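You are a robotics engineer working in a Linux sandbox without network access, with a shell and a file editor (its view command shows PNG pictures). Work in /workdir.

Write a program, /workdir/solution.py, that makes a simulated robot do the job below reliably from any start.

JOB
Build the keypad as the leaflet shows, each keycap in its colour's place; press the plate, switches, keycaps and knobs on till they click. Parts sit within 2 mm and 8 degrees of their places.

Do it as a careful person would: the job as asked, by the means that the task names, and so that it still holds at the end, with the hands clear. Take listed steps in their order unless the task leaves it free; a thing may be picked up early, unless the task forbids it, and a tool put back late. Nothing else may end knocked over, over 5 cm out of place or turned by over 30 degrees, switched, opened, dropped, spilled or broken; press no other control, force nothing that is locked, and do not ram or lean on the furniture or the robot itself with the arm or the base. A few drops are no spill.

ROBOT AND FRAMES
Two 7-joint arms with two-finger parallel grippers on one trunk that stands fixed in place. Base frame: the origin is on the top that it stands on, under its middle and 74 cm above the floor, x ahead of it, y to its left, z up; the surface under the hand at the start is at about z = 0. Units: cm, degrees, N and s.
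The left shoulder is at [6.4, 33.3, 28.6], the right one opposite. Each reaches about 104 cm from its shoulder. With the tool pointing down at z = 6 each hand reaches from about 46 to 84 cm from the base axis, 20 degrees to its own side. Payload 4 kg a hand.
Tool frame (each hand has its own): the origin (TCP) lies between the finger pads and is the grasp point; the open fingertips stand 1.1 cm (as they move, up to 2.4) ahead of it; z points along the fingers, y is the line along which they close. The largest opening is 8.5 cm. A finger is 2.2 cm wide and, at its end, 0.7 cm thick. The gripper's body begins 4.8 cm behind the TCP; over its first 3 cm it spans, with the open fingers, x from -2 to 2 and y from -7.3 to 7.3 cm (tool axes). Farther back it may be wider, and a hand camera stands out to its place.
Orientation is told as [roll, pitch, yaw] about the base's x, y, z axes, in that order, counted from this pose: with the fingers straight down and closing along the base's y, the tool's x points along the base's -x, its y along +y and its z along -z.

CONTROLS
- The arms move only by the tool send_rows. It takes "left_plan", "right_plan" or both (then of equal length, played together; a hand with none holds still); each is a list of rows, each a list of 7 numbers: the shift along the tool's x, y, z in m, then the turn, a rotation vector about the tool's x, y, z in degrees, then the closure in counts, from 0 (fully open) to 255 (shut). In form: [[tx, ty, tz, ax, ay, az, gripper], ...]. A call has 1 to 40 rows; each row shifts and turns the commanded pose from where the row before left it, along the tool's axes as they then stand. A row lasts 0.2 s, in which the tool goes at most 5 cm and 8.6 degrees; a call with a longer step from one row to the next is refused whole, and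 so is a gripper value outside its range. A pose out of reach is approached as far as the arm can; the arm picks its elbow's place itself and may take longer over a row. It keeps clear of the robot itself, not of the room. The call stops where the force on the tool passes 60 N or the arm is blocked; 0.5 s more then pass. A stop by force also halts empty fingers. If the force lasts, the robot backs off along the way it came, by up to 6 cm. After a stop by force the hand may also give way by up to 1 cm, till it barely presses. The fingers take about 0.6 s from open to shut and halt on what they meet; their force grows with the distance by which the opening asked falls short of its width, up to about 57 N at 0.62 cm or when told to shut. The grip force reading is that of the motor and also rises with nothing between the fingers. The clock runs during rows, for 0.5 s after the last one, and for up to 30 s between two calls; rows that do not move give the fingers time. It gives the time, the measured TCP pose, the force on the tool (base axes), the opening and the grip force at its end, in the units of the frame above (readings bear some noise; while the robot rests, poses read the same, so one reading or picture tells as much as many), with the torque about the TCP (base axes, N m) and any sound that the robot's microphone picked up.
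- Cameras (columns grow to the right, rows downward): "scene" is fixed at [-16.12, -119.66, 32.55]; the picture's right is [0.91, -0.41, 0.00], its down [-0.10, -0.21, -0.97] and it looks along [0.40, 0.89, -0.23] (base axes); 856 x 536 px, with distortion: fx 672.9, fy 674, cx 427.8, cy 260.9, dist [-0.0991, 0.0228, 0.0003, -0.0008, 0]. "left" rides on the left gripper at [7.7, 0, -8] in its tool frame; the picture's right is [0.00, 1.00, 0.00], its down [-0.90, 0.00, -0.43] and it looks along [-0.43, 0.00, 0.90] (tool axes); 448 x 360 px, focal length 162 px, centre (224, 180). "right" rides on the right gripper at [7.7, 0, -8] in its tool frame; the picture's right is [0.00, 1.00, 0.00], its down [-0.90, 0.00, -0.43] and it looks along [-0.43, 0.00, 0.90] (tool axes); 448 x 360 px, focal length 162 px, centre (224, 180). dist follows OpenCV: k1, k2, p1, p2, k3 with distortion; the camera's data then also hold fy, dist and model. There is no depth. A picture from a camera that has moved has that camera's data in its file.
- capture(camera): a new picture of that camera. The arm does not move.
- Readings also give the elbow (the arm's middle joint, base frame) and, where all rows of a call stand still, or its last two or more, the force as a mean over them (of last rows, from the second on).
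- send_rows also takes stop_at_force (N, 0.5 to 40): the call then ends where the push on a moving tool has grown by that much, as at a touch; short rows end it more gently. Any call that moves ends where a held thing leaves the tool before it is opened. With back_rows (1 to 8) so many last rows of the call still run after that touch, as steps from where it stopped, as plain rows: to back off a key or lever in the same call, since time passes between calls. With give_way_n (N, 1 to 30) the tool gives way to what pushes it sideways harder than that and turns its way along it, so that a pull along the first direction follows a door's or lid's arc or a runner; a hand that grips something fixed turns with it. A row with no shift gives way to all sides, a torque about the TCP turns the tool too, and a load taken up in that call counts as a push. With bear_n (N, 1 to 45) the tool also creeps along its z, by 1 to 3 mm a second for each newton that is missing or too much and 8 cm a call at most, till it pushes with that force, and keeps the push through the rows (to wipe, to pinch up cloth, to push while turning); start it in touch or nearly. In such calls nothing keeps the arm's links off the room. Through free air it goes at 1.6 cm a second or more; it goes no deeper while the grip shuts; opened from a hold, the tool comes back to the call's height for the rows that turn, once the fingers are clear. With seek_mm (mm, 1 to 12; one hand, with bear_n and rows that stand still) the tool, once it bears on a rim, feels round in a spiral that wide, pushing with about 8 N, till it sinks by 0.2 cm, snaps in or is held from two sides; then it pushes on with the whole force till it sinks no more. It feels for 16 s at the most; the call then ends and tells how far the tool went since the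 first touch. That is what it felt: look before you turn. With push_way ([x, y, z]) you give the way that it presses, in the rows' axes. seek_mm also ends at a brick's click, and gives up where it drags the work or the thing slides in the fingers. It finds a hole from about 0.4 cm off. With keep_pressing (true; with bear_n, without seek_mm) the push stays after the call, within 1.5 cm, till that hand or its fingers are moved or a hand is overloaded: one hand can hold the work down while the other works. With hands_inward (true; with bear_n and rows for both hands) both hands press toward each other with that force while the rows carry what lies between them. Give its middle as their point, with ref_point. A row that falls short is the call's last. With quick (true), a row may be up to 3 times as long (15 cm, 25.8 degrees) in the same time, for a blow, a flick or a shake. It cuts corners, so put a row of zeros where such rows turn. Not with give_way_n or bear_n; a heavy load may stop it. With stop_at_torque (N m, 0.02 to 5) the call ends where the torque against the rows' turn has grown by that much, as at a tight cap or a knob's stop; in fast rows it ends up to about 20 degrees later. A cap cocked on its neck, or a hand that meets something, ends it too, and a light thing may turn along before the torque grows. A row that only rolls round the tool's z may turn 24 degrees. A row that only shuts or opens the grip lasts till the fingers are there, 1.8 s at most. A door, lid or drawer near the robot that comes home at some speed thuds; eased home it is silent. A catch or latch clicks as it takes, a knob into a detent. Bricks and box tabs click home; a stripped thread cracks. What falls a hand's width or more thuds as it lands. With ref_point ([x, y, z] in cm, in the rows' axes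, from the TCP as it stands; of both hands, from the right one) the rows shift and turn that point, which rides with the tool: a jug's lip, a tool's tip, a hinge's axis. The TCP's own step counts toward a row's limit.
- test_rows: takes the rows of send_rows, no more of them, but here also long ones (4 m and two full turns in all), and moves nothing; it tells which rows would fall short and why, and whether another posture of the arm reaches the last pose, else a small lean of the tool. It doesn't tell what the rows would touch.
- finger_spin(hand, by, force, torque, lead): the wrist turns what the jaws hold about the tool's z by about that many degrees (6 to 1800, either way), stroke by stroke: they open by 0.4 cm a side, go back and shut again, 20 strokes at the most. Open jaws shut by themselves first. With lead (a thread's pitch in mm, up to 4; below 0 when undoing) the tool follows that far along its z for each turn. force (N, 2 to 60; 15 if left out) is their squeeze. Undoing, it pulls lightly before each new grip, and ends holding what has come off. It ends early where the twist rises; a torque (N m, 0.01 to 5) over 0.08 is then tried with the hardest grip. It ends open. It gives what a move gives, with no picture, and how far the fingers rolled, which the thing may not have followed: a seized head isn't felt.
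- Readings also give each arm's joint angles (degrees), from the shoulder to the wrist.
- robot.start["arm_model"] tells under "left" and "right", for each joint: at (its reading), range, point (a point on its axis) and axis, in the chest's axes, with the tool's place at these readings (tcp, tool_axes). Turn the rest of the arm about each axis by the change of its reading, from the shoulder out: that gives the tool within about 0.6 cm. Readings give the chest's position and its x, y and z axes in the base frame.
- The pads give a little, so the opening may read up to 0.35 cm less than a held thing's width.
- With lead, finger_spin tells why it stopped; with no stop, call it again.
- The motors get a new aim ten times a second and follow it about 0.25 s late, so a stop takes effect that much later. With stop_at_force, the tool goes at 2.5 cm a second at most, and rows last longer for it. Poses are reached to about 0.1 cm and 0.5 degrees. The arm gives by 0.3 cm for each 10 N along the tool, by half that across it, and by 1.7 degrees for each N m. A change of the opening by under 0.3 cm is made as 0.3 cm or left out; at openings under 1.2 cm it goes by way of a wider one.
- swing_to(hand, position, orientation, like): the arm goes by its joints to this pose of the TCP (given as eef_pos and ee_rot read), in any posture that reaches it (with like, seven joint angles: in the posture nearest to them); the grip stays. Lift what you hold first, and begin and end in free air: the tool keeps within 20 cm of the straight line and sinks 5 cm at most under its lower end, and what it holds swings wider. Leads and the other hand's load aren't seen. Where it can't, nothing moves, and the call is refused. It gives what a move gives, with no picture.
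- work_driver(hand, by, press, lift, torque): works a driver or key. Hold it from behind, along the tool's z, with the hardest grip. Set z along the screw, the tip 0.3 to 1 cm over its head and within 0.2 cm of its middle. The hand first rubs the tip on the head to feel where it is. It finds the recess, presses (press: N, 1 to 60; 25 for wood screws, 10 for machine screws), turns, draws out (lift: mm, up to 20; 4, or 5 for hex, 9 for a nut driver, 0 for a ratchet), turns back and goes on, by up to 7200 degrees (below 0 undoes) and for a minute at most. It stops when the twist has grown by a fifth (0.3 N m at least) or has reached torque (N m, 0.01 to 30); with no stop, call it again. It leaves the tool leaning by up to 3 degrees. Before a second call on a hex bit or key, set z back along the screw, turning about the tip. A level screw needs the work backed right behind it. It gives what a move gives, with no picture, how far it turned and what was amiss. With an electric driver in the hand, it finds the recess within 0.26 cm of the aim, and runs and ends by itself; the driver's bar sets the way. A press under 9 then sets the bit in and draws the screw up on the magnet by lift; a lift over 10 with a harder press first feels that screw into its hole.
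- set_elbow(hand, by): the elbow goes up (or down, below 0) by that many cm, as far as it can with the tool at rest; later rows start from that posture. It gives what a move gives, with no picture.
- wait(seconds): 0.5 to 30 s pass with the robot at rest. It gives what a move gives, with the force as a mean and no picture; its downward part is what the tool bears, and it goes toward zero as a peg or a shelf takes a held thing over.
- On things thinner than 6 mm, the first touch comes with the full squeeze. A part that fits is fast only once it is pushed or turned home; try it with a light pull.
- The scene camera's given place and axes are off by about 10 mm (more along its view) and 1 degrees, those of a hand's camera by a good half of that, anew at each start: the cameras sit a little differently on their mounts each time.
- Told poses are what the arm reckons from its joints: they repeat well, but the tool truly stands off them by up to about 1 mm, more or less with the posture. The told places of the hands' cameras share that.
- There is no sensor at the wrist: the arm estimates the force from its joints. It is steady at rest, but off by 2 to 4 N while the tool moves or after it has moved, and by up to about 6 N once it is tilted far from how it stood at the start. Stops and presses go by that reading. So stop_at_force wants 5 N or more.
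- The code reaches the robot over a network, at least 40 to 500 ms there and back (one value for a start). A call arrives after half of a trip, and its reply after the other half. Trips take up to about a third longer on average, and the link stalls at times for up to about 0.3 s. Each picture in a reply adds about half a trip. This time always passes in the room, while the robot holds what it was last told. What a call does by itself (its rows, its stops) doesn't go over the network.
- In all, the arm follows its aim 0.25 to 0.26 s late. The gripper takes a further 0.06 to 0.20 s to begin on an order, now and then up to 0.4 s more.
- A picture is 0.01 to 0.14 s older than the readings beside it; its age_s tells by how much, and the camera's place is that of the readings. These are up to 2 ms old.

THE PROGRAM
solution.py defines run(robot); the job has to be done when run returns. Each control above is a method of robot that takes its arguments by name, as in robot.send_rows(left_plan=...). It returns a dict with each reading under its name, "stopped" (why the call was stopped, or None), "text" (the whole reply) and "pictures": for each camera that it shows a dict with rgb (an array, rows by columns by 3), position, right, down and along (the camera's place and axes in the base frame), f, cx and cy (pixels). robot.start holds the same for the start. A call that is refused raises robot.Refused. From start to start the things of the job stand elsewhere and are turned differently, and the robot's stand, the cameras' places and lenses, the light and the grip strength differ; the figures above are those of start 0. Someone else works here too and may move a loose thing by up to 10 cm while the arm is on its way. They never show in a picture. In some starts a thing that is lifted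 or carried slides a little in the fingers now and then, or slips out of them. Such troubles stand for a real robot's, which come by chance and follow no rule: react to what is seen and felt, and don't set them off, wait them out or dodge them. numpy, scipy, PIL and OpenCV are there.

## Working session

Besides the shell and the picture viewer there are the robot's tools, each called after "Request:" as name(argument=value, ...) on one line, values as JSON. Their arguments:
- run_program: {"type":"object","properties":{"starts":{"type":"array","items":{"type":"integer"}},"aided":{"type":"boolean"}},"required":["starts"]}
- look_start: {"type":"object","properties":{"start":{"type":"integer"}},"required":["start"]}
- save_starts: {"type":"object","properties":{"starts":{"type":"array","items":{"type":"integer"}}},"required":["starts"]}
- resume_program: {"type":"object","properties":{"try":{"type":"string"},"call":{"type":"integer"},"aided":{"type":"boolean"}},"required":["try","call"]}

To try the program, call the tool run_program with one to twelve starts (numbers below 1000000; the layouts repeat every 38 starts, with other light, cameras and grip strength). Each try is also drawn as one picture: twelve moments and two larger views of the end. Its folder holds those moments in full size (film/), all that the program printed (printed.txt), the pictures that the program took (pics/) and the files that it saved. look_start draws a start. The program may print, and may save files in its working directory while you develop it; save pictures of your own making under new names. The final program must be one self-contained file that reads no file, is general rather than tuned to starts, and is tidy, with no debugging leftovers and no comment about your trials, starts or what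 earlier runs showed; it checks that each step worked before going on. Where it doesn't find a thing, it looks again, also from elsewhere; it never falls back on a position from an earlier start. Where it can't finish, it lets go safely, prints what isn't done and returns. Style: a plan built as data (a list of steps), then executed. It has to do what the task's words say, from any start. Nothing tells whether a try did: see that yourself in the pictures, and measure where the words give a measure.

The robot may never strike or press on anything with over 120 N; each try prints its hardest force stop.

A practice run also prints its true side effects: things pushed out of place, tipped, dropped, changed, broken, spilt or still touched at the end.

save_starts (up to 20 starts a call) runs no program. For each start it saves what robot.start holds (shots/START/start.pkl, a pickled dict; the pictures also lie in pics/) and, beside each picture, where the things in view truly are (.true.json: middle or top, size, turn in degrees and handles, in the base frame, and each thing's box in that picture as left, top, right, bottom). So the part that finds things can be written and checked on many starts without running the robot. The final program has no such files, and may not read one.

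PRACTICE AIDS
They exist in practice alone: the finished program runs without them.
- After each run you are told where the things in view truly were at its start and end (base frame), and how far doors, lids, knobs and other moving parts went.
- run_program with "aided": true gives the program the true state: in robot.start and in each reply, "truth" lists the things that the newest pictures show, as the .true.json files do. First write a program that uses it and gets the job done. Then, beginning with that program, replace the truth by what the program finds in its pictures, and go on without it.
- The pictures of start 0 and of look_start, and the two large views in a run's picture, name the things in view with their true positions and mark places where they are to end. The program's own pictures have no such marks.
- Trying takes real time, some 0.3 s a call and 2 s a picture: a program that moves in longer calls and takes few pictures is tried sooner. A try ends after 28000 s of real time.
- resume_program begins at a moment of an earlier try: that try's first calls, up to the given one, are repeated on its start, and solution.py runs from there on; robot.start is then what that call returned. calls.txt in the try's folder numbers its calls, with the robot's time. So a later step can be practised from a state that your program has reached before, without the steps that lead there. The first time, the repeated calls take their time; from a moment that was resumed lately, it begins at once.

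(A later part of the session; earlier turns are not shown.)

```bash
cd /workdir
grep -h "grip(\|seek\|bear_n" runs/00[7-9]_start0/solution.py runs/01[0-3]_start0/solution.py | grep -v "def " | sort -u | cut -c1-230 | head -24; grep -h -i "heard\|stopped" runs/01[0-3]_start0/printed.txt | sort | uniq -c | cut -c1-250 | head -20
```

```text
        r.grip(w); R=facing(270)
    R=facing(270,-5); r.grip(5.8)
    R=facing(90,-4); l.grip(5.6)
    S='encoder knob'; l.grip(3.4)
    h.send([h.aim]*rows,bear_n=n,push_way=down,**k); note(h,'press %s'%n); h.aim=h.pose
    l.grip(0); l.line(tipped(Q+Z*1.9,R,0),step=1)
    l.grip(1.35); note(l,'grip'); tr(L,'left',S,P,'gripped')
    l.grip(2.4); l.line(shifted(l.aim,Z*3)); tr(L,'left',S,Q,'left')
    l.grip(2.8)
    l.grip(3); l.line(shifted(l.aim,Z*5)); tr(L,'left',S,Q,'left')
    l.grip(4.0); note(l,'grip'); 
    l.grip(5.6); note(l,'open'); l.line(shifted(l.aim,Z*5)); L.snap('left','pcb5'); print(true(L,'keypad circuit board'))
    l.line(tipped(P,R,2),step=1); l.grip(1.3); note(l,'grip'); tr(L,'left',S,P,'gripped')
    r.grip(0)
    r.grip(1.2); note(r,'grip'); tr(L,'right',S,P,'gripped')
    r.grip(2.6); note(r,'open'); r.line(shifted(r.aim,Z*4)); note(r,'up'); tr(L,'right',S,Q,'left')
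    r.grip(3.0)
    r.grip(4.2); note(r,'grip')
    r.grip(5.6); note(r,'open'); r.line(shifted(r.aim,Z*5)); L.snap('right'); print(true(L,'switch plate'))
    r.grip(5.8); note(r,'open'); r.line(shifted(r.aim,Z*5)); L.snap('right','pl4'); print(true(L,'switch plate'))
    r.send([r.aim]*10,bear_n=25,push_way=down); note(r,'bear'); L.snap('right'); print(true(L,'switch plate'))
    r.send([r.aim]*3,bear_n=10,seek_mm=3,push_way=down); note(r,'seek'); L.snap('right'); print(true(L,'switch plate'))
      1 down t 146.8 tip [ 21.7  -37.84   3.23] F [-0.6  1.3  0.5] w 1.48 g 16.4 | stopped in row 15 (left hand): the force on the tool changed by as much as was asked; the commanded pose now lies on the row's line, as far along as the tool got
      1 down t 187.4 tip [ 21.66 -37.06   4.34] F [1.1 0.  0.5] w 1.81 g 56.9 | stopped in row 11 (right hand): the force on the tool changed by as much as was asked; the commanded pose now lies on the row's line, as far along as the tool got
      1 down t 228.1 tip [ 21.64 -35.02   4.05] F [-0.5 -1.3  0.5] w 1.96 g 56.6 | stopped in row 32 (left hand): the force on the tool changed by as much as was asked; the commanded pose now lies on the row's line, as far along as the tool got
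      4 keys ['stopped', 'text', 't', 'chest position', 'chest axes', 'truth', 'pictures', 'arm_model']
      1 press 10 t 156.6 tip [ 21.67 -37.97   3.86] F [-0.2  2.  10. ] w 0.0 g 46.7 | heard: snap
      1 press 18 t 197.1 tip [ 21.66 -37.11   4.17] F [ 2.3  2.3 18.1] w 1.81 g 57.2 | heard: snap
      1 press 18 t 237.7 tip [ 21.68 -35.05   3.91] F [-2.5  6.9 18. ] w 1.96 g 56.7 | heard: snap
      1 press 35 t 123.6 tip [ 21.74 -43.4    2.75] F [-1.   0.4 34.9] w 0.0 g 47.0 | heard: snap
      1 seek t 102.0 tip [ 21.74 -49.03   2.61] F [ 1.3 -0.9 -0.2] w 4.59 g 54.8 | the right tool went since the first touch: [0.02, 0.06, -0.48] / stopped in row 3 (right hand): it sank and bears again, or is held from two sides; the commanded pose 
```

```bash
cd /workdir && ls && ls src && wc -l src/*
```

```text
__pycache__
crops.py
dev.py
kin0.py
mk.sh
mkcal.py
pics
py
runs
shots
solution.py
src
start0
t1.py
t10.py
t11.py
t12.py
t13.py
t14.py
t15.py
t16.py
t17.py
t18.py
t19.py
t2.py
t20.py
t21.py
t22.py
t23.py
t3.py
t4.py
t5.py
t6.py
t7.py
t8.py
t9.py
tab.py
tab2.py
tipview.py
tmp
v1.py
v2.py
v3.py
00_head.py
10_geom.py
20_arm.py
30_edges.py
40_parts.py
50_bench.py
x1.py
x2.py
x3.py
x4.py
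x5.py
x_base.py
x_env.py
y1.py
y_lab.py
   18 src/00_head.py
  137 src/10_geom.py
  306 src/20_arm.py
  295 src/30_edges.py
  254 src/40_parts.py
  221 src/50_bench.py
   25 src/x1.py
   15 src/x2.py
   32 src/x3.py
   35 src/x4.py
   12 src/x5.py
   57 src/x_base.py
   54 src/x_env.py
   26 src/y1.py
   41 src/y_lab.py
 1528 total
```

```bash
cd /workdir && cat src/00_head.py src/10_geom.py src/20_arm.py
```

```text
"""Builds the keypad of the leaflet with two arms and their hand cameras.

Lengths are in cm, angles in degrees, poses are 4 x 4 matrices in the base frame.
"""
import functools
import itertools
from dataclasses import dataclass, field

import cv2
import numpy as np
from scipy import ndimage
from scipy.spatial.transform import Rotation


class Trouble(Exception):
    """A step can't be done the way it was begun."""


# ---------------------------------------------------------------- geometry

X, Y, Z = np.eye(3)
DOWN = np.diag([-1.0, 1.0, -1.0])       # the tool's axes with the fingers straight down


def unit(v):
    v = np.asarray(v, float)
    return v / np.linalg.norm(v, axis=-1, keepdims=True)


def spin(vector):
    """The rotation matrix of a rotation vector in radians."""
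    return cv2.Rodrigues(np.asarray(vector, float).reshape(3, 1))[0]


def turn(axis, degrees):
    return spin(unit(axis) * np.radians(degrees))


def rotvec(R):
    return Rotation.from_matrix(R).as_rotvec()


def angle(a, b):
    return np.degrees(np.arccos(np.clip(unit(a) @ unit(b), -1, 1)))


def pose(position=(0, 0, 0), R=np.eye(3)):
    T = np.eye(4)
    T[:3, :3], T[:3, 3] = R, position
    return T


def inverse(T):
    return pose(-T[:3, :3].T @ T[:3, 3], T[:3, :3].T)


def apply(T, points):
    return np.asarray(points, float) @ T[:3, :3].T + T[:3, 3]


def shifted(T, by):
    return pose(T[:3, 3] + by, T[:3, :3])


def nudged(T, step):
    """T shifted by step[:3] and turned about its origin by step[3:] (radians), in the outer frame."""
    return pose(T[:3, 3] + step[:3], spin(step[3:]) @ T[:3, :3])


def difference(A, B):
    """The step that nudges B into A."""
    return np.r_[A[:3, 3] - B[:3, 3], rotvec(A[:3, :3] @ B[:3, :3].T)]


def apart(A, B):
    """Distance and angle between two poses."""
    step = difference(A, B)
    return np.linalg.norm(step[:3]), np.degrees(np.linalg.norm(step[3:]))


def heading(v):
    return np.degrees(np.arctan2(v[1], v[0]))


def corners(low, high):
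    return np.array(list(itertools.product(*zip(low, high))), float)


class Box:
    """An obstacle between two corners that are given in a frame; a radius rounds its upright edges."""

    def __init__(self, frame, low, high, radius=0.0):
        self.pose, self.half = frame @ pose(np.add(low, high) / 2), np.abs(np.subtract(high, low)) / 2
        self.radius, self.corners = radius, apply(frame, corners(low, high))

    def distance(self, points):
        d = np.abs((points - self.pose[:3, 3]) @ self.pose[:3, :3]) - self.half
        a, b, up = d[:, 0] + self.radius, d[:, 1] + self.radius, d[:, 2]
        side = np.hypot(np.maximum(a, 0), np.maximum(b, 0)) + np.minimum(np.maximum(a, b), 0) - self.radius
        return np.hypot(np.maximum(side, 0), np.maximum(up, 0)) + np.minimum(np.maximum(side, up), 0)

    def entry(self, eye, rays):
        """How far along each ray from eye the box begins; infinite where the ray misses it."""
        eye, rays = (eye - self.pose[:3, 3]) @ self.pose[:3, :3], rays @ self.pose[:3, :3] + 1e-9
        ends = np.stack([(-self.half - eye) / rays, (self.half - eye) / rays])
        enter, leave = ends.min(0).max(-1), ends.max(0).min(-1)
        return np.where((enter < leave) & (leave > 0), enter, np.inf)


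def rod(a, b, radius):
    along = unit(b - a)
    side = unit(np.cross(along, X if abs(along[0]) < 0.9 else Y))
    frame = pose(a, np.c_[side, np.cross(along, side), along])
    return Box(frame, (-radius, -radius, -radius / 2), (radius, radius, np.linalg.norm(b - a) + radius / 2), radius)


def skin(low, high, spacing):
    """Points on the faces of a box."""
    ticks = [np.linspace(a, b, int(np.ceil((b - a) / spacing)) + 1) for a, b in zip(low, high)]
    points = np.stack(np.meshgrid(*ticks), -1).reshape(-1, 3)
    return points[(np.isclose(points, low) | np.isclose(points, high)).any(1)]


class Room:
    """A set of obstacles."""

    def __init__(self, things):
        self.things = list(things)
        self.low = np.array([thing.corners.min(0) for thing in self.things]).reshape(-1, 3)
        self.high = np.array([thing.corners.max(0) for thing in self.things]).reshape(-1, 3)

    def distance(self, points, far=2.0):
        """How far each point lies from the nearest obstacle, up to far."""
        flat = points.reshape(-1, 3)
        gaps = np.full(len(flat), far)
        if len(flat):
            near = (flat.min(0) - self.high < far).all(1) & (self.low - flat.max(0) < far).all(1)
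            for i in np.flatnonzero(near):
                gaps = np.minimum(gaps, self.things[i].distance(flat))
        return gaps.reshape(points.shape[:-1])

    def gap(self, points, far=2.0):
        return self.distance(points, far).min(initial=far)

    def hides(self, eye, points, slack):
        """Which points lie more than slack behind an obstacle, as seen from eye."""
        hidden = np.zeros(len(points), bool)
        if len(points):
            ends = np.vstack([points, eye])
            rays, lengths = unit(points - eye), np.linalg.norm(points - eye, axis=1)
            for i in np.flatnonzero((ends.min(0) < self.high).all(1) & (self.low < ends.max(0)).all(1)):
                hidden |= self.things[i].entry(eye, rays) < lengths - slack
        return hidden


# ---------------------------------------------------------------- the arms

def tip_reach(opening):
    """How far the fingertips stand ahead of the TCP: the fingers swing on 5.7 cm links."""
    return 2.45 - 5.715 + np.sqrt(5.715 ** 2 - (opening / 2 - 0.485) ** 2)


def mirrored(points):
    return np.vstack([points, points * (1, -1, 1)])


@functools.lru_cache(None)
def finger_points(opening):
    """Points on both finger pads, in the tool frame."""
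    tip, inner = tip_reach(opening), opening / 2
    return mirrored(skin((-1.1, inner, tip - 3.2), (1.1, inner + 0.75, tip), 0.4))


@functools.lru_cache(None)
def palm_points(opening):
    """Points on the gripper behind the pads, its fittings and the hand's camera, in the tool frame."""
    tip, inner = tip_reach(opening), opening / 2
    links = np.vstack([skin((-1.4, inner, tip - 4.6), (1.4, inner + 1.9, tip - 3.0), 0.8),
                       skin((-2.0, inner, tip - 7.2), (2.0, inner + 3.1, tip - 4.6), 1.1),
                       skin((-2.0, 0.0, -9.0), (2.0, min(7.3, inner + 5.2), -4.8), 1.4)])
    return np.vstack([mirrored(links), skin((-3.8, -4.2, -14.2), (3.8, 4.2, -8.0), 2.1),
                      skin((-5.5, -2.0, -11.0), (-3.8, 2.0, -8.0), 1.4),
                      skin((3.8, -5.0, -17.0), (7.6, 5.0, -14.2), 1.7),
                      skin((6.6, -1.4, -10.6), (9.8, 1.4, -7.3), 1.1)])


def facing(yaw, lean=0.0, side=0.0):
    """The tool's axes with its camera toward the heading yaw, and the wrist leaning away from the camera."""
    return turn(Z, yaw + 180) @ turn(Y, lean) @ turn(X, side) @ DOWN


EYE = np.array([7.7, 0.0, -8.0])        # the hand's camera in the tool frame
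SIGHTS = np.array([turn(Y, -ahead) @ turn(X, aside) @ Z for ahead, aside in (    # clear of the open fingers
    (48, 0), (28, 0), (10, 0), (-8, 0), (-6, 32), (-6, -32), (16, 30), (16, -30))])
STANCES = np.array([facing(yaw, lean, side) for yaw in range(0, 360, 15)
                    for lean in (-25, -12, 0, 12, 25) for side in (-15, 0, 15)])


class Chain:
    """The kinematics of one arm; joint angles are in radians."""

    MARGIN = np.radians([8, 8, 8, 2.0, 20, 8, 10])
    SPAN = (25.3, 72.6)         # how near to and how far from the shoulder the wrist works

    def __init__(self, model, chest):
        self.at = np.radians(model["at"])
        self.low, self.high = np.radians(model["range"]).T
        self.points = np.array(model["point"]) + chest
        self.axes = unit(model["axis"])
        self.tool = pose(np.array(model["tcp"]) + chest,
                         Rotation.from_matrix(np.array(model["tool_axes"]).T).as_matrix())
        self.shoulder = np.r_[self.points[0, :2], self.points[1, 2]]
        self.upper = np.linalg.norm(self.points[3] - self.points[1])
        self.fore = np.linalg.norm(self.points[5] - self.points[3])
        self.hand = np.linalg.norm(self.tool[:3, 3] - self.points[5])
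        _, _, axes = self.forward(np.zeros(7))
        self.sense = np.sign(axes.sum(1))       # each joint's way round, with the arm upright

    def forward(self, q):
        """The tool's pose, and a point and the direction of each joint's axis."""
        R, t = np.eye(3), np.zeros(3)
        points, axes = np.empty((7, 3)), np.empty((7, 3))
        for i, (point, axis) in enumerate(zip(self.points, self.axes)):
            points[i], axes[i] = R @ point + t, R @ axis
            R = R @ spin(axis * (q[i] - self.at[i]))
            t = points[i] - R @ point
        return pose(t, R) @ self.tool, points, axes

    def step(self, q, T, free=np.ones(7)):
        """The smallest change of the free joints toward a pose, and the error before it."""
        now, points, axes = self.forward(q)
        J = np.vstack([np.cross(axes, now[:3, 3] - points).T / 100, axes.T]) * free
        error = difference(T, now) * (0.01, 0.01, 0.01, 1, 1, 1)
        return q + J.T @ np.linalg.solve(J @ J.T + 1e-6 * np.eye(6), error), np.linalg.norm(error)

    def comfortable(self, q):
        """Clear of the joints' ends, and of a straight elbow or wrist."""
        inside = np.all(q > self.low + self.MARGIN) and np.all(q < self.high - self.MARGIN)
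        return inside and q[3] > np.radians(16) and q[5] > np.radians(11)

    def solve(self, T, swivel=0.0):
        """The elbow-up posture for a pose, with the upper arm rolled by swivel, or None."""
        reach = T[:3, 3] - self.hand * T[:3, 2] - self.shoulder
        span = np.linalg.norm(reach)
        bend = (span ** 2 - self.upper ** 2 - self.fore ** 2) / (2 * self.upper * self.fore)
        if not np.cos(self.high[3]) < bend < 0.98:
            return None
        bend, roll = np.arccos(bend), np.radians(swivel)
        out, side = self.fore * np.sin(bend) * np.array([np.cos(roll), np.sin(roll)])
        level = np.linalg.norm(reach[:2])
        if abs(side) >= level:
            return None
        pan = np.arctan2(reach[1], reach[0]) - np.arcsin(side / level)
        lift = (np.arctan2(np.sqrt(level ** 2 - side ** 2), reach[2])
                - np.arctan2(out, self.upper + self.fore * np.cos(bend)))
        W = (spin(Z * pan) @ spin(Y * lift) @ spin(Z * roll) @ spin(Y * bend)).T @ T[:3, :3] @ turn(Z, 180)
        q = self.sense * [pan, lift, roll, bend, np.arctan2(W[1, 2], W[0, 2]),
                          np.arccos(np.clip(W[2, 2], -1, 1)), np.arctan2(W[2, 1], -W[2, 0])]
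        for _ in range(8):
            q, error = self.step(q, T, np.array([1, 1, 0, 1, 1, 1, 1]))
            if error < 2e-4:
                return q if self.comfortable(q) else None
        return None

    def spans(self, wrists):
        return np.linalg.norm(wrists - self.shoulder, axis=-1)

    def raised(self, T, height):
        """T lifted to a height, and drawn in or out where that would take the wrist out of its reach."""
        if T[2, 3] >= height:
            return T
        T = shifted(T, Z * (height - T[2, 3]))
        reach = T[:3, 3] - self.hand * T[:3, 2] - self.shoulder
        level = np.sqrt(max(np.clip(np.linalg.norm(reach), *self.SPAN) ** 2 - reach[2] ** 2, 1.0))
        return shifted(T, unit(reach * (1, 1, 0)) * (level - np.linalg.norm(reach[:2])))

    def follow(self, q, poses):
        """The postures in which the arm runs through poses, or None where it can't."""
        postures = []
        for T in poses:
            for _ in range(3):
                q, error = self.step(q, T)
            if error > 1e-3 or np.any(q < self.low + 0.01) or np.any(q > self.high - 0.01):
                return None
            postures.append(q)
        return postures

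    def links(self, q):
        """The shoulder, elbow, wrist and flange."""
        _, points, _ = self.forward(q)
        return self.shoulder, points[3], points[5], points[6]


def between(A, B, step, degrees=7.5):
    """Poses on the straight way from A (left out) to B."""
    distance, turned = apart(A, B)
    count = max(1, int(np.ceil(max(distance / step, turned / degrees))))
    return [nudged(A, difference(B, A) * (i + 1) / count) for i in range(count)]


class Hand:
    """One arm with its gripper and camera."""

    LINK = 5.0          # the radius of the arm's links

    def __init__(self, robot, name):
        self.robot, self.name = robot, name
        self.chain = Chain(robot.start["arm_model"][name], np.array(robot.start["chest position"]))
        self.clicks = 0                 # how many parts it has heard snapping home
        self.read(robot.start)
        self.aim = self.pose            # the commanded pose
        self.counts = 0
        self.load = np.empty((0, 3))    # points on what it holds, in the tool frame
        self.mount = np.eye(4)          # the camera's true pose in the frame of its told one
        self.calibrated = False

    def read(self, reply):
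        def get(key):
            return np.array(reply[f"{self.name}_{key}"], float)
        self.pose = pose(get("eef_pos"), Rotation.from_euler("xyz", get("ee_rot"), True).as_matrix() @ DOWN)
        self.q = np.radians(get("joint angles"))
        self.force, self.opening = get("wrist_force"), float(get("width"))
        self.clicks += any(line.startswith("heard") and ("snap" in line or "click" in line)
                           for line in reply["text"].splitlines())
        self.reply = reply

    def body(self):
        """The arm as obstacles for the other one."""
        joints = self.chain.links(self.q)
        return [rod(a, b, self.LINK) for a, b in zip(joints, joints[1:])] + [
            Box(self.pose, (-5.5, -7.3, -17), (10, 7.3, 2.5))]

    def bulk_gap(self, T, q, room, opening):
        """The least gap between the room and the arm without its finger pads."""
        shoulder, elbow, wrist, flange = self.chain.links(q)
        arm = np.vstack([np.linspace(shoulder, elbow, 9)[4:], np.linspace(elbow, wrist, 10),
                         np.linspace(wrist, flange, 7)])
        return min(room.gap(apply(T, palm_points(round(opening, 1)))), room.gap(arm, self.LINK + 2) - self.LINK)

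    def gap(self, T, q, room):
        """The least gap between the room and the arm as it is, with its load."""
        tips = np.vstack([finger_points(round(self.opening, 1)), self.load])
        return min(room.gap(apply(T, tips)), self.bulk_gap(T, q, room, self.opening))

    def send(self, poses, **options):
        """Runs one row for each pose; tells why it stopped, if it did."""
        for first in range(0, len(poses), 40):
            rows = []
            for T in poses[first:first + 40]:
                move = inverse(self.aim) @ T
                rows.append([*map(float, np.r_[move[:3, 3] / 100, np.degrees(rotvec(move[:3, :3]))]), self.counts])
                self.aim = T
            self.read(self.robot.send_rows(**{f"{self.name}_plan": rows}, **options))
            if self.reply["stopped"]:
                self.aim = self.pose
                return self.reply["stopped"]
        return None

    def run(self, poses):
        """Runs through free air. The arm lands a little at random, so its aim is learnt over several landings."""
        stopped = self.send(poses + poses[-1:])
        if stopped:
            raise Trouble(stopped)
        distance, turned = apart(self.pose, self.aim)
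        share = 1.0 if distance > 0.2 or turned > 0.8 else 0.4
        self.aim = nudged(self.aim, share * difference(self.pose, self.aim))

    def line(self, T, step=2.0):
        self.run(between(self.aim, T, step))

    def reach(self, T, step=2.0, tolerance=0.15):
        """Goes straight to T, and lands again until it stands within the tolerance."""
        self.line(T, step)
        for _ in range(3):
            if apart(self.pose, T)[0] < tolerance:
                break
            self.run([shifted(T, 0.25 * Z), T])

    def grip(self, opening):
        self.counts = int(np.clip(round(255 * (1 - opening / 8.5)), 0, 255))
        return self.send([self.aim])

    def route(self, goal, room, margin=0.5):
        """A dense way to goal that is clear of the room, as legs: straight, or up, across by the joints and down."""
        q_goal = self.chain.solve(goal)
        if q_goal is None:
            return None
        need = min(margin, self.gap(self.aim, self.q, room) - 0.1, self.gap(goal, q_goal, room) - 0.1)

        def clear(way, postures, need):
            return all(self.gap(T, q, room) >= need for T, q in zip(way, postures))

        if np.abs(q_goal - self.q).max() < np.radians(50):
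            way = between(self.aim, goal, 1.0, 4.0)
            postures = self.chain.follow(self.q, way)
            if postures is not None and clear(way, postures, need):
                return [way]
        for height in (7.5, 9.0, 12.0, 16.0, 21.0, 27.0):
            tops = [self.chain.raised(T, height) for T in (self.aim, goal)]
            rise, descent = between(self.aim, tops[0], 1.5), between(goal, tops[1], 1.5)
            up, down = self.chain.follow(self.q, rise), self.chain.follow(q_goal, descent)
            if up is None or down is None or not clear(rise + descent, up + down, need):
                continue
            count = int(np.abs(down[-1] - up[-1]).max() / np.radians(2.5)) + 1
            postures = np.linspace(up[-1], down[-1], count + 1)[1:]
            across = [self.chain.forward(q)[0] for q in postures]
            if clear(across, postures, min(margin + 0.7, self.gap(tops[0], up[-1], room) - 0.1)):
                return [rise, across, descent[::-1] + [goal]]
        return None

    def follow(self, legs):
        """Runs along legs in long rows. The elbow drifts sideways on the way, and is raised again at times."""
        rows, last, turned = [], self.aim, 0.0
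        for leg in legs:
            for T, ahead in zip(leg, leg[1:] + [None]):
                if ahead is not None and np.all(np.less(apart(last, ahead), (3.5, 7.5))):
                    continue
                if max(apart(last, T)) > 0.02:
                    turned += apart(last, T)[1]
                    rows += between(last, T, 3.5) + [T] * (ahead is None)
                    last = T
                if turned > 100:
                    self.run(rows)
                    self.raise_elbow()
                    rows, last, turned = [], self.aim, 0.0
        if rows:
            self.run(rows[:-1] or rows)
        self.raise_elbow()

    def viewpoints(self, target, room, distance, cost):
        """Free poses from which the camera sees target, the best first.

        cost(ways, stances) rates the unit vectors from target to the camera, and the tool's axes.
        """
        stances = np.repeat(STANCES, len(SIGHTS), 0)
        ways = -np.einsum("nij,nj->ni", stances, np.tile(SIGHTS, (len(STANCES), 1)))
        turned = np.degrees(np.arccos(np.clip((np.einsum("nij,ij->n", stances, self.aim[:3, :3]) - 1) / 2, -1, 1)))
        rating = cost(ways, stances) + 0.2 * turned + 0.35 * np.degrees(np.arccos(-stances[:, 2, 2]))
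        ranges = distance * np.array([1.0, 1.12, 1.25, 1.45, 1.7])
        places = target + ranges[:, None, None] * ways - stances @ EYE
        spans = self.chain.spans(places - self.chain.hand * stances[:, :, 2])
        rating = np.where((spans > self.chain.SPAN[0]) & (spans < self.chain.SPAN[1]) & (places[..., 2] > 5),
                          rating + 40 * (ranges[:, None] / distance - 1), np.inf)
        for index in np.argsort(rating, None)[:min(600, np.isfinite(rating).sum())]:
            k, i = np.unravel_index(index, rating.shape)
            T = pose(places[k, i], stances[i])
            q = self.chain.solve(T)
            if q is not None and self.gap(T, q, room) > 0.9:
                yield T, target + ranges[k] * ways[i]

    def raise_elbow(self):
        if abs(self.q[2]) > np.radians(25):
            self.read(self.robot.set_elbow(hand=self.name, by=20))

    def travel(self, goal, room):
        legs = self.route(goal, room)
        if legs is None:
            raise Trouble(f"the {self.name} hand finds no free way")
        self.follow(legs)
```

```bash
cd /workdir && cat src/30_edges.py
```

```text
# ---------------------------------------------------------------- pictures, and the long flat parts in them

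def spread(shift, degrees):
    """The covariance of a pose step."""
    return np.diag(np.r_[np.broadcast_to(shift, 3), np.radians(np.broadcast_to(degrees, 3))] ** 2)


def lever(arm):
    """Maps a pose step about one point to the same step about the point at arm from it."""
    M = np.eye(6)
    M[:3, 3:] = np.cross(np.eye(3), arm).T
    return M


def sample(image, pixels):
    grid = np.asarray(pixels, np.float32)
    flat = grid.reshape(-1, 2)
    width = 512
    padded = np.zeros((-(-len(flat) // width) * width, 2), np.float32)
    padded[:len(flat)] = flat
    values = cv2.remap(image, padded.reshape(-1, width, 2), None, cv2.INTER_LINEAR)
    return values.reshape(len(padded), -1)[:len(flat)].reshape(grid.shape[:-1] + image.shape[2:])


def blurred(image, sigma):
    return cv2.GaussianBlur(image, (0, 0), sigma).reshape(image.shape)


def ramp(values, none, full):
    return np.clip((values - none) / (full - none), 0, 1)


# Hues as directions from grey, in the plane of log(red / green) and log(blue / green); wood lies a short way
# out between orange and yellow.
HUES = {"red": -3, "orange": -52, "yellow": -83, "green": -141, "blue": 131, "purple": 61}
WOOD = np.float32([0.13, -0.2])
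TINTS = ["wood", "white", "black", *HUES]


def tints(rgb, free):
    """How much each pixel looks like each of TINTS, and how light it is, judged against the wood round it."""
    def chroma(logs):
        return logs[..., (0, 2)] - logs[..., 1:2]

    logs = np.log(blurred(rgb, 0.6) + 0.03)
    tone = chroma(logs)
    warm = (free > 0) & (np.abs(tone - (0.15, -0.3)) < (0.2, 0.22)).all(2) & (logs.mean(2) > -1.7)
    usual = np.median(tone[warm], 0) if warm.any() else WOOD
    wood = np.float32((free > 0) & (np.linalg.norm(tone - usual, axis=2) < 0.11) & (logs.mean(2) > -1.9))
    sums = cv2.resize(np.dstack([logs * wood[..., None], wood]), None, fx=0.25, fy=0.25, interpolation=cv2.INTER_AREA)
    sums = cv2.resize(blurred(sums, 3) + 0.02 * blurred(sums, 12) + 1e-4 * sums.mean((0, 1)), wood.shape[::-1])
    logs = logs - sums[..., :3] / (sums[..., 3:] + 1e-12)
    tone, light = chroma(logs) + WOOD, logs.mean(2)
    strength, hue = np.linalg.norm(tone, axis=2), np.degrees(np.arctan2(tone[..., 1], tone[..., 0]))
    foreign = np.linalg.norm(tone - WOOD, axis=2)
    colours = [ramp(np.abs((hue - middle + 180) % 360 - 180), wide + 4, wide - 4) * ramp(strength, 0.14, 0.3)
               * ramp(foreign, 0.16, 0.34) for middle, wide in zip(HUES.values(), (27, 17, 17, 38, 36, 32))]
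    colourful = np.max(colours, 0)
    black = ramp(light, -0.45, -0.95) * (1 - colourful * ramp(strength, 0.4, 0.6))
    white = ramp(logs[..., 2] - logs[..., 0], 0.1, 0.22) * (1 - colourful) * (1 - black)
    return np.dstack([ramp(foreign, 0.22, 0.1) * (1 - black) * (1 - white), white, black,
                      *(colour * (1 - black) for colour in colours)]).astype(np.float32), light


class Shot:
    """A picture of a hand camera."""

    def __init__(self, picture, hand):
        self.hand, self.opening = hand, hand.opening
        self.rgb = np.asarray(picture["rgb"], np.float32) / 255
        self.f, self.centre = picture["f"], np.array([picture["cx"], picture["cy"]]) - 0.5
        axes = Rotation.from_matrix(np.c_[picture["right"], picture["down"], picture["along"]]).as_matrix()
        self.told = pose(picture["position"], axes)
        self.tool = hand.pose
        self.free = self.unhidden()
        self.tints, self.light = tints(self.rgb, self.free)

    @property
    def camera(self):
        return self.told @ self.hand.mount

    def project(self, points):
        local = apply(inverse(self.camera), points)
        return self.f * local[..., :2] / np.maximum(local[..., 2:], 0.5) + self.centre

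    def rays(self, pixels):
        local = (np.asarray(pixels, float) - self.centre) / self.f
        return unit(np.concatenate([local, np.ones_like(local[..., :1])], -1) @ self.camera[:3, :3].T)

    def flow(self, points, pivot):
        """How the pixels of points move with a pose step about pivot (n x 2 x 6)."""
        camera = self.camera
        local = apply(inverse(camera), points)
        slope = np.zeros((len(points), 2, 3))
        slope[:, 0, 0] = slope[:, 1, 1] = 1
        slope[:, :, 2] = -local[:, :2] / local[:, 2:]
        shift = (slope * (self.f / local[:, 2, None, None])) @ camera[:3, :3].T
        return np.concatenate([shift, np.cross((points - pivot)[:, None], shift)], 2)

    def unhidden(self):
        """1 where the picture shows the room, 0 at its rim and where it may show the gripper."""
        free = np.zeros(self.rgb.shape[:2], np.uint8)
        free[2:-2, 2:-2] = 1
        tip, inner = tip_reach(self.opening), self.opening / 2
        pieces = [skin((-1.1, inner, tip - 4), (1.1, inner + 0.75, tip), 9),
                  skin((-1.4, inner, tip - 5), (1.4, inner + 1.9, tip - 3.4), 9),
                  skin((-2, inner, -5.5), (2, inner + 5, tip - 4.6), 9), skin((-2, 0, -6), (2, 7.3, -4.8), 9)]
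        for piece in pieces:
            for side in (1, -1):
                pixels = self.project(apply(self.tool, piece * (1, side, 1)))
                cv2.fillConvexPoly(free, cv2.convexHull(np.round(pixels).astype(np.int32)), 0)
        slack = 2 if self.hand.calibrated else 9
        return cv2.erode(free, np.ones((2 * slack + 1,) * 2, np.uint8), borderValue=1).astype(np.float32)

    def sees(self, points):
        ahead = apply(inverse(self.camera), points)[..., 2] > 1
        return ahead & (sample(self.free, self.project(points)) > 0.99)

    def doubt(self, pivot):
        """The covariance, about pivot, that the error of the told pose adds to what this picture tells."""
        arm = lever(pivot - self.camera[:3, 3])
        return arm @ (spread(0.03, 0.06) if self.hand.calibrated else spread(0.6, 0.7)) @ arm.T


@dataclass
class Rim:
    """Points on an outline of a flat part. Walls go down from top to foot; normals point out of the stuff."""
    points: np.ndarray
    normals: np.ndarray
    top: float
    foot: float
    contrast: tuple             # the mix of red, green and blue that grows along the normals
    wall: str                   # where the wall shows, the edge to use: "top", "foot" or "none"


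def oblong(centre, half, corner, spacing, hole=False):
    """Points and normals on the straight sides of a rectangle."""
    points, normals = [], []
    for axis, sign in itertools.product((0, 1), (1, -1)):
        length = half[1 - axis] - corner
        normal, along = np.eye(2)[axis] * sign, np.eye(2)[1 - axis]
        gap = spacing if length > 3 else min(spacing, 0.2)
        for t in np.linspace(-length, length, int(2 * length / gap) + 2):
            points.append(centre + normal * half[axis] + along * t)
            normals.append(-normal if hole else normal)
    return np.array(points), np.array(normals)


def round_hole(centre, radius):
    ring = np.array([(np.cos(a), np.sin(a)) for a in np.radians(np.arange(15, 360, 30))])
    return centre + radius * ring, -ring


def joined(outlines):
    return [np.vstack(part) for part in zip(*outlines)]


# The frame of each long part lies in the middle of its underside, with y along its length.
KEYS = np.arange(2.5, -3, -1) * 2.1         # along the row, from the leaflet's left to its right
SHAFTS = (8.2, -8.2)
PINS = (10.0, -10.0)
CASE_HEIGHT, BOARD_HEIGHT, PLATE_HEIGHT = 1.2, 0.16, 0.52
DARKER, BRIGHTER = (-0.33, -0.34, -0.33), (0.33, 0.34, 0.33)

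RIMS = {
    "circuit board": [
        Rim(*oblong((0, 0), (2.2, 10.7), 0.45, 0.35), BOARD_HEIGHT, 0, (1, -0.7, 0), "foot"),
        Rim(*joined(round_hole((0, y), 0.245) for y in KEYS), BOARD_HEIGHT, 0, DARKER, "top")],
    "plate": [
        Rim(*oblong((0, 0), (2.3, 10.8), 0.55, 0.35), PLATE_HEIGHT, 0, (0.5, 0, -1), "none"),
        Rim(*joined(oblong((0, y), (0.71, 0.71), 0.2, 0.25, True) for y in KEYS), PLATE_HEIGHT, 0, DARKER, "none"),
        Rim(*joined(oblong((0, y), (0.68, 0.68), 0.2, 0.25, True) for y in SHAFTS), PLATE_HEIGHT, 0, DARKER, "none")],
    "case": [
        Rim(*oblong((0, 0), (2.3, 10.8), 0.55, 0.35), CASE_HEIGHT, 0.2, (1, 0, -0.3), "foot"),
        Rim(*oblong((0, 0), (1.5, 8.5), 0.3, 0.35, True), CASE_HEIGHT, 0.3, DARKER, "top")],
}


def rim_edges(shot, T, rims, reach, blind):
    """Looks for the rims within reach (px) of where T puts them.

    Gives their points, their normals in the picture, how far off each edge lies, and how clear it is.
    """
    steps = np.arange(-reach - 1, reach + 1.01, 0.5)
    eye = apply(inverse(T), shot.camera[:3, 3])
    found = []
    for rim in rims:
        wall = np.einsum("ij,ij->i", eye[:2] - rim.points, rim.normals) / max(eye[2] - rim.top, 0.1)
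        local = np.c_[rim.points, np.where((wall > 0) & (rim.wall == "foot"), rim.foot, rim.top)]
        points, out = apply(T, local), np.c_[rim.normals, np.zeros(len(local))] @ T[:3, :3].T
        pixels = shot.project(points)
        along = unit(shot.project(points + 0.01 * np.cross(T[:3, 2], out)) - pixels + 1e-9)
        normal = shot.project(points + 0.01 * out) - pixels + 1e-9
        normal = unit(normal - along * np.einsum("ij,ij->i", normal, along)[:, None])
        use = shot.sees(points) & ((wall < 0.03) | (rim.wall != "none")) & ~blind(points)
        lines = pixels[use, None] + steps[:, None] * normal[use, None]
        if not use.any():
            continue
        channel = shot.rgb @ np.float32(rim.contrast)
        profile = sum(sample(channel, lines + k * along[use, None]) for k in (-0.6, 0, 0.6)) / 3
        slope = profile[:, 2:] - profile[:, :-2]
        best = 1 + np.argmax((slope * np.exp(-0.5 * (steps[1:-1] / reach) ** 2))[:, 1:-1], 1)
        left, peak, right = (slope[np.arange(len(best)), best + k] for k in (-1, 0, 1))
        offset = steps[1 + best] + 0.25 * np.clip((right - left) / np.maximum(2 * peak - left - right, 1e-6), -2, 2)
        found.append((points[use], normal[use], offset, np.clip((peak - 0.012) / 0.05, 0, 1)))
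    return [np.concatenate(part) for part in zip(*found)]


@dataclass
class Sighting:
    """What one picture tells of a part: its pose, the information on it, and the share that matched."""
    shot: Shot
    pose: np.ndarray
    information: np.ndarray
    match: float

    def weight(self):
        """The information, less what the error of the told camera pose takes away."""
        H = self.information
        return H @ np.linalg.inv(np.eye(6) + self.shot.doubt(self.pose[:3, 3]) @ H)


def sight_rims(shot, name, guess, doubt, blind=lambda points: np.zeros(len(points), bool)):
    """Fits a long part to one picture, from a guess with that covariance."""
    prior = np.linalg.inv(doubt + shot.doubt(guess[:3, 3]))
    depth = np.linalg.norm(guess[:3, 3] - shot.camera[:3, 3])
    reach = max(2.5, 2.0 * np.sqrt(np.linalg.inv(prior)[0, 0]) * shot.f / depth)
    T, H, pull, match = guess, np.zeros((6, 6)), np.zeros(6), 0.0
    for reach in np.maximum(2.0, reach * 0.65 ** np.arange(8)):
        edges = rim_edges(shot, T, RIMS[name], round(2 * reach) / 2, blind)
        if not edges or len(edges[0]) < 20:
            return Sighting(shot, guess, np.zeros((6, 6)), 0.0)
        points, normal, offset, clear = edges
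        J = np.einsum("ni,nij->nj", normal, shot.flow(points, T[:3, 3]))
        step = np.zeros(6)
        for width in np.linspace(reach, reach / 3, 5):
            weight = clear / (1 + ((offset - J @ step) / width) ** 2) ** 2 / (0.2 * reach) ** 2
            H = J.T @ (J * weight[:, None])
            step = np.linalg.solve(H + prior, J.T @ (weight * offset) + prior @ difference(guess, T))
        pull = J.T @ (weight * (offset - J @ step))
        match = np.mean((np.abs(offset - J @ step) < 0.7) & (clear > 0.2))
        T = nudged(T, step)
    return Sighting(shot, nudged(T, np.linalg.solve(H + prior / 100, pull)), H, match)


def find_rims(shot, name, guess, doubt):
    """As sight_rims; from a rough guess it tries several places along the part, since its holes repeat."""
    rough = (doubt + shot.doubt(guess[:3, 3]))[1, 1] > 0.3 ** 2
    return max((sight_rims(shot, name, guess @ pose(Y * along), doubt) for along in (
        (0, -0.6, 0.6, -1.2, 1.2) if rough else (0,))), key=lambda sighting: sighting.match)


def fuse(sightings, guess, doubt):
    """The pose that agrees best with sightings and with a guess of that covariance."""
    H, pull = np.linalg.inv(doubt), np.zeros(6)
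    for s in sightings:
        H, pull = H + s.weight(), pull + s.weight() @ difference(s.pose, guess)
    return nudged(guess, np.linalg.solve(H, pull))


def calibrate(hand, shots, poses, doubts):
    """Finds how a camera sits on its hand, and with it the poses of the long parts, from several sides."""
    names = list(poses)
    guesses, poses = dict(poses), dict(poses)
    for _ in range(3):
        H = np.zeros((6 + 6 * len(names),) * 2)
        pull = np.zeros(len(H))
        H[:6, :6] = np.linalg.inv(spread((0.6, 0.6, 1.2), 0.8))
        pull[:6] = H[:6, :6] @ difference(np.eye(4), hand.mount)
        sightings = [(k, find_rims(shot, name, poses[name], spread(0.1, 0.3) if hand.calibrated else doubts[name]))
                     for shot in shots for k, name in enumerate(names)]
        sightings = [(k, s) for k, s in sightings if s.match > 0.55]
        hand.calibrated = True
        for k, name in enumerate(names):
            own = slice(6 + 6 * k, 12 + 6 * k)
            H[own, own] = np.linalg.inv(doubts[name])
            pull[own] = H[own, own] @ difference(guesses[name], poses[name])
        rows = []
        for k, s in sightings:
            J = np.zeros((6, len(H)))
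            J[:, 6 + 6 * k:12 + 6 * k] = np.eye(6)
            J[:, :6] = -lever(s.pose[:3, 3] - s.shot.camera[:3, 3]) @ np.kron(np.eye(2), s.shot.told[:3, :3])
            rows.append((J, s.weight(), difference(s.pose, poses[names[k]])))
        trust = np.ones(len(rows))
        for _ in range(6):
            step = np.linalg.solve(H + sum(t * J.T @ W @ J for t, (J, W, _) in zip(trust, rows)),
                                   pull + sum(t * J.T @ W @ r for t, (J, W, r) in zip(trust, rows)))
            misfit = np.array([(r - J @ step) @ W @ (r - J @ step) for J, W, r in rows])
            trust = 1 / (1 + misfit / 20)
        hand.mount = nudged(hand.mount, step[:6])
        for k, name in enumerate(names):
            poses[name] = nudged(poses[name], step[6 + 6 * k:12 + 6 * k])
    return poses, [s for (_, s), t in zip(sightings, trust) if t > 0.3]
```

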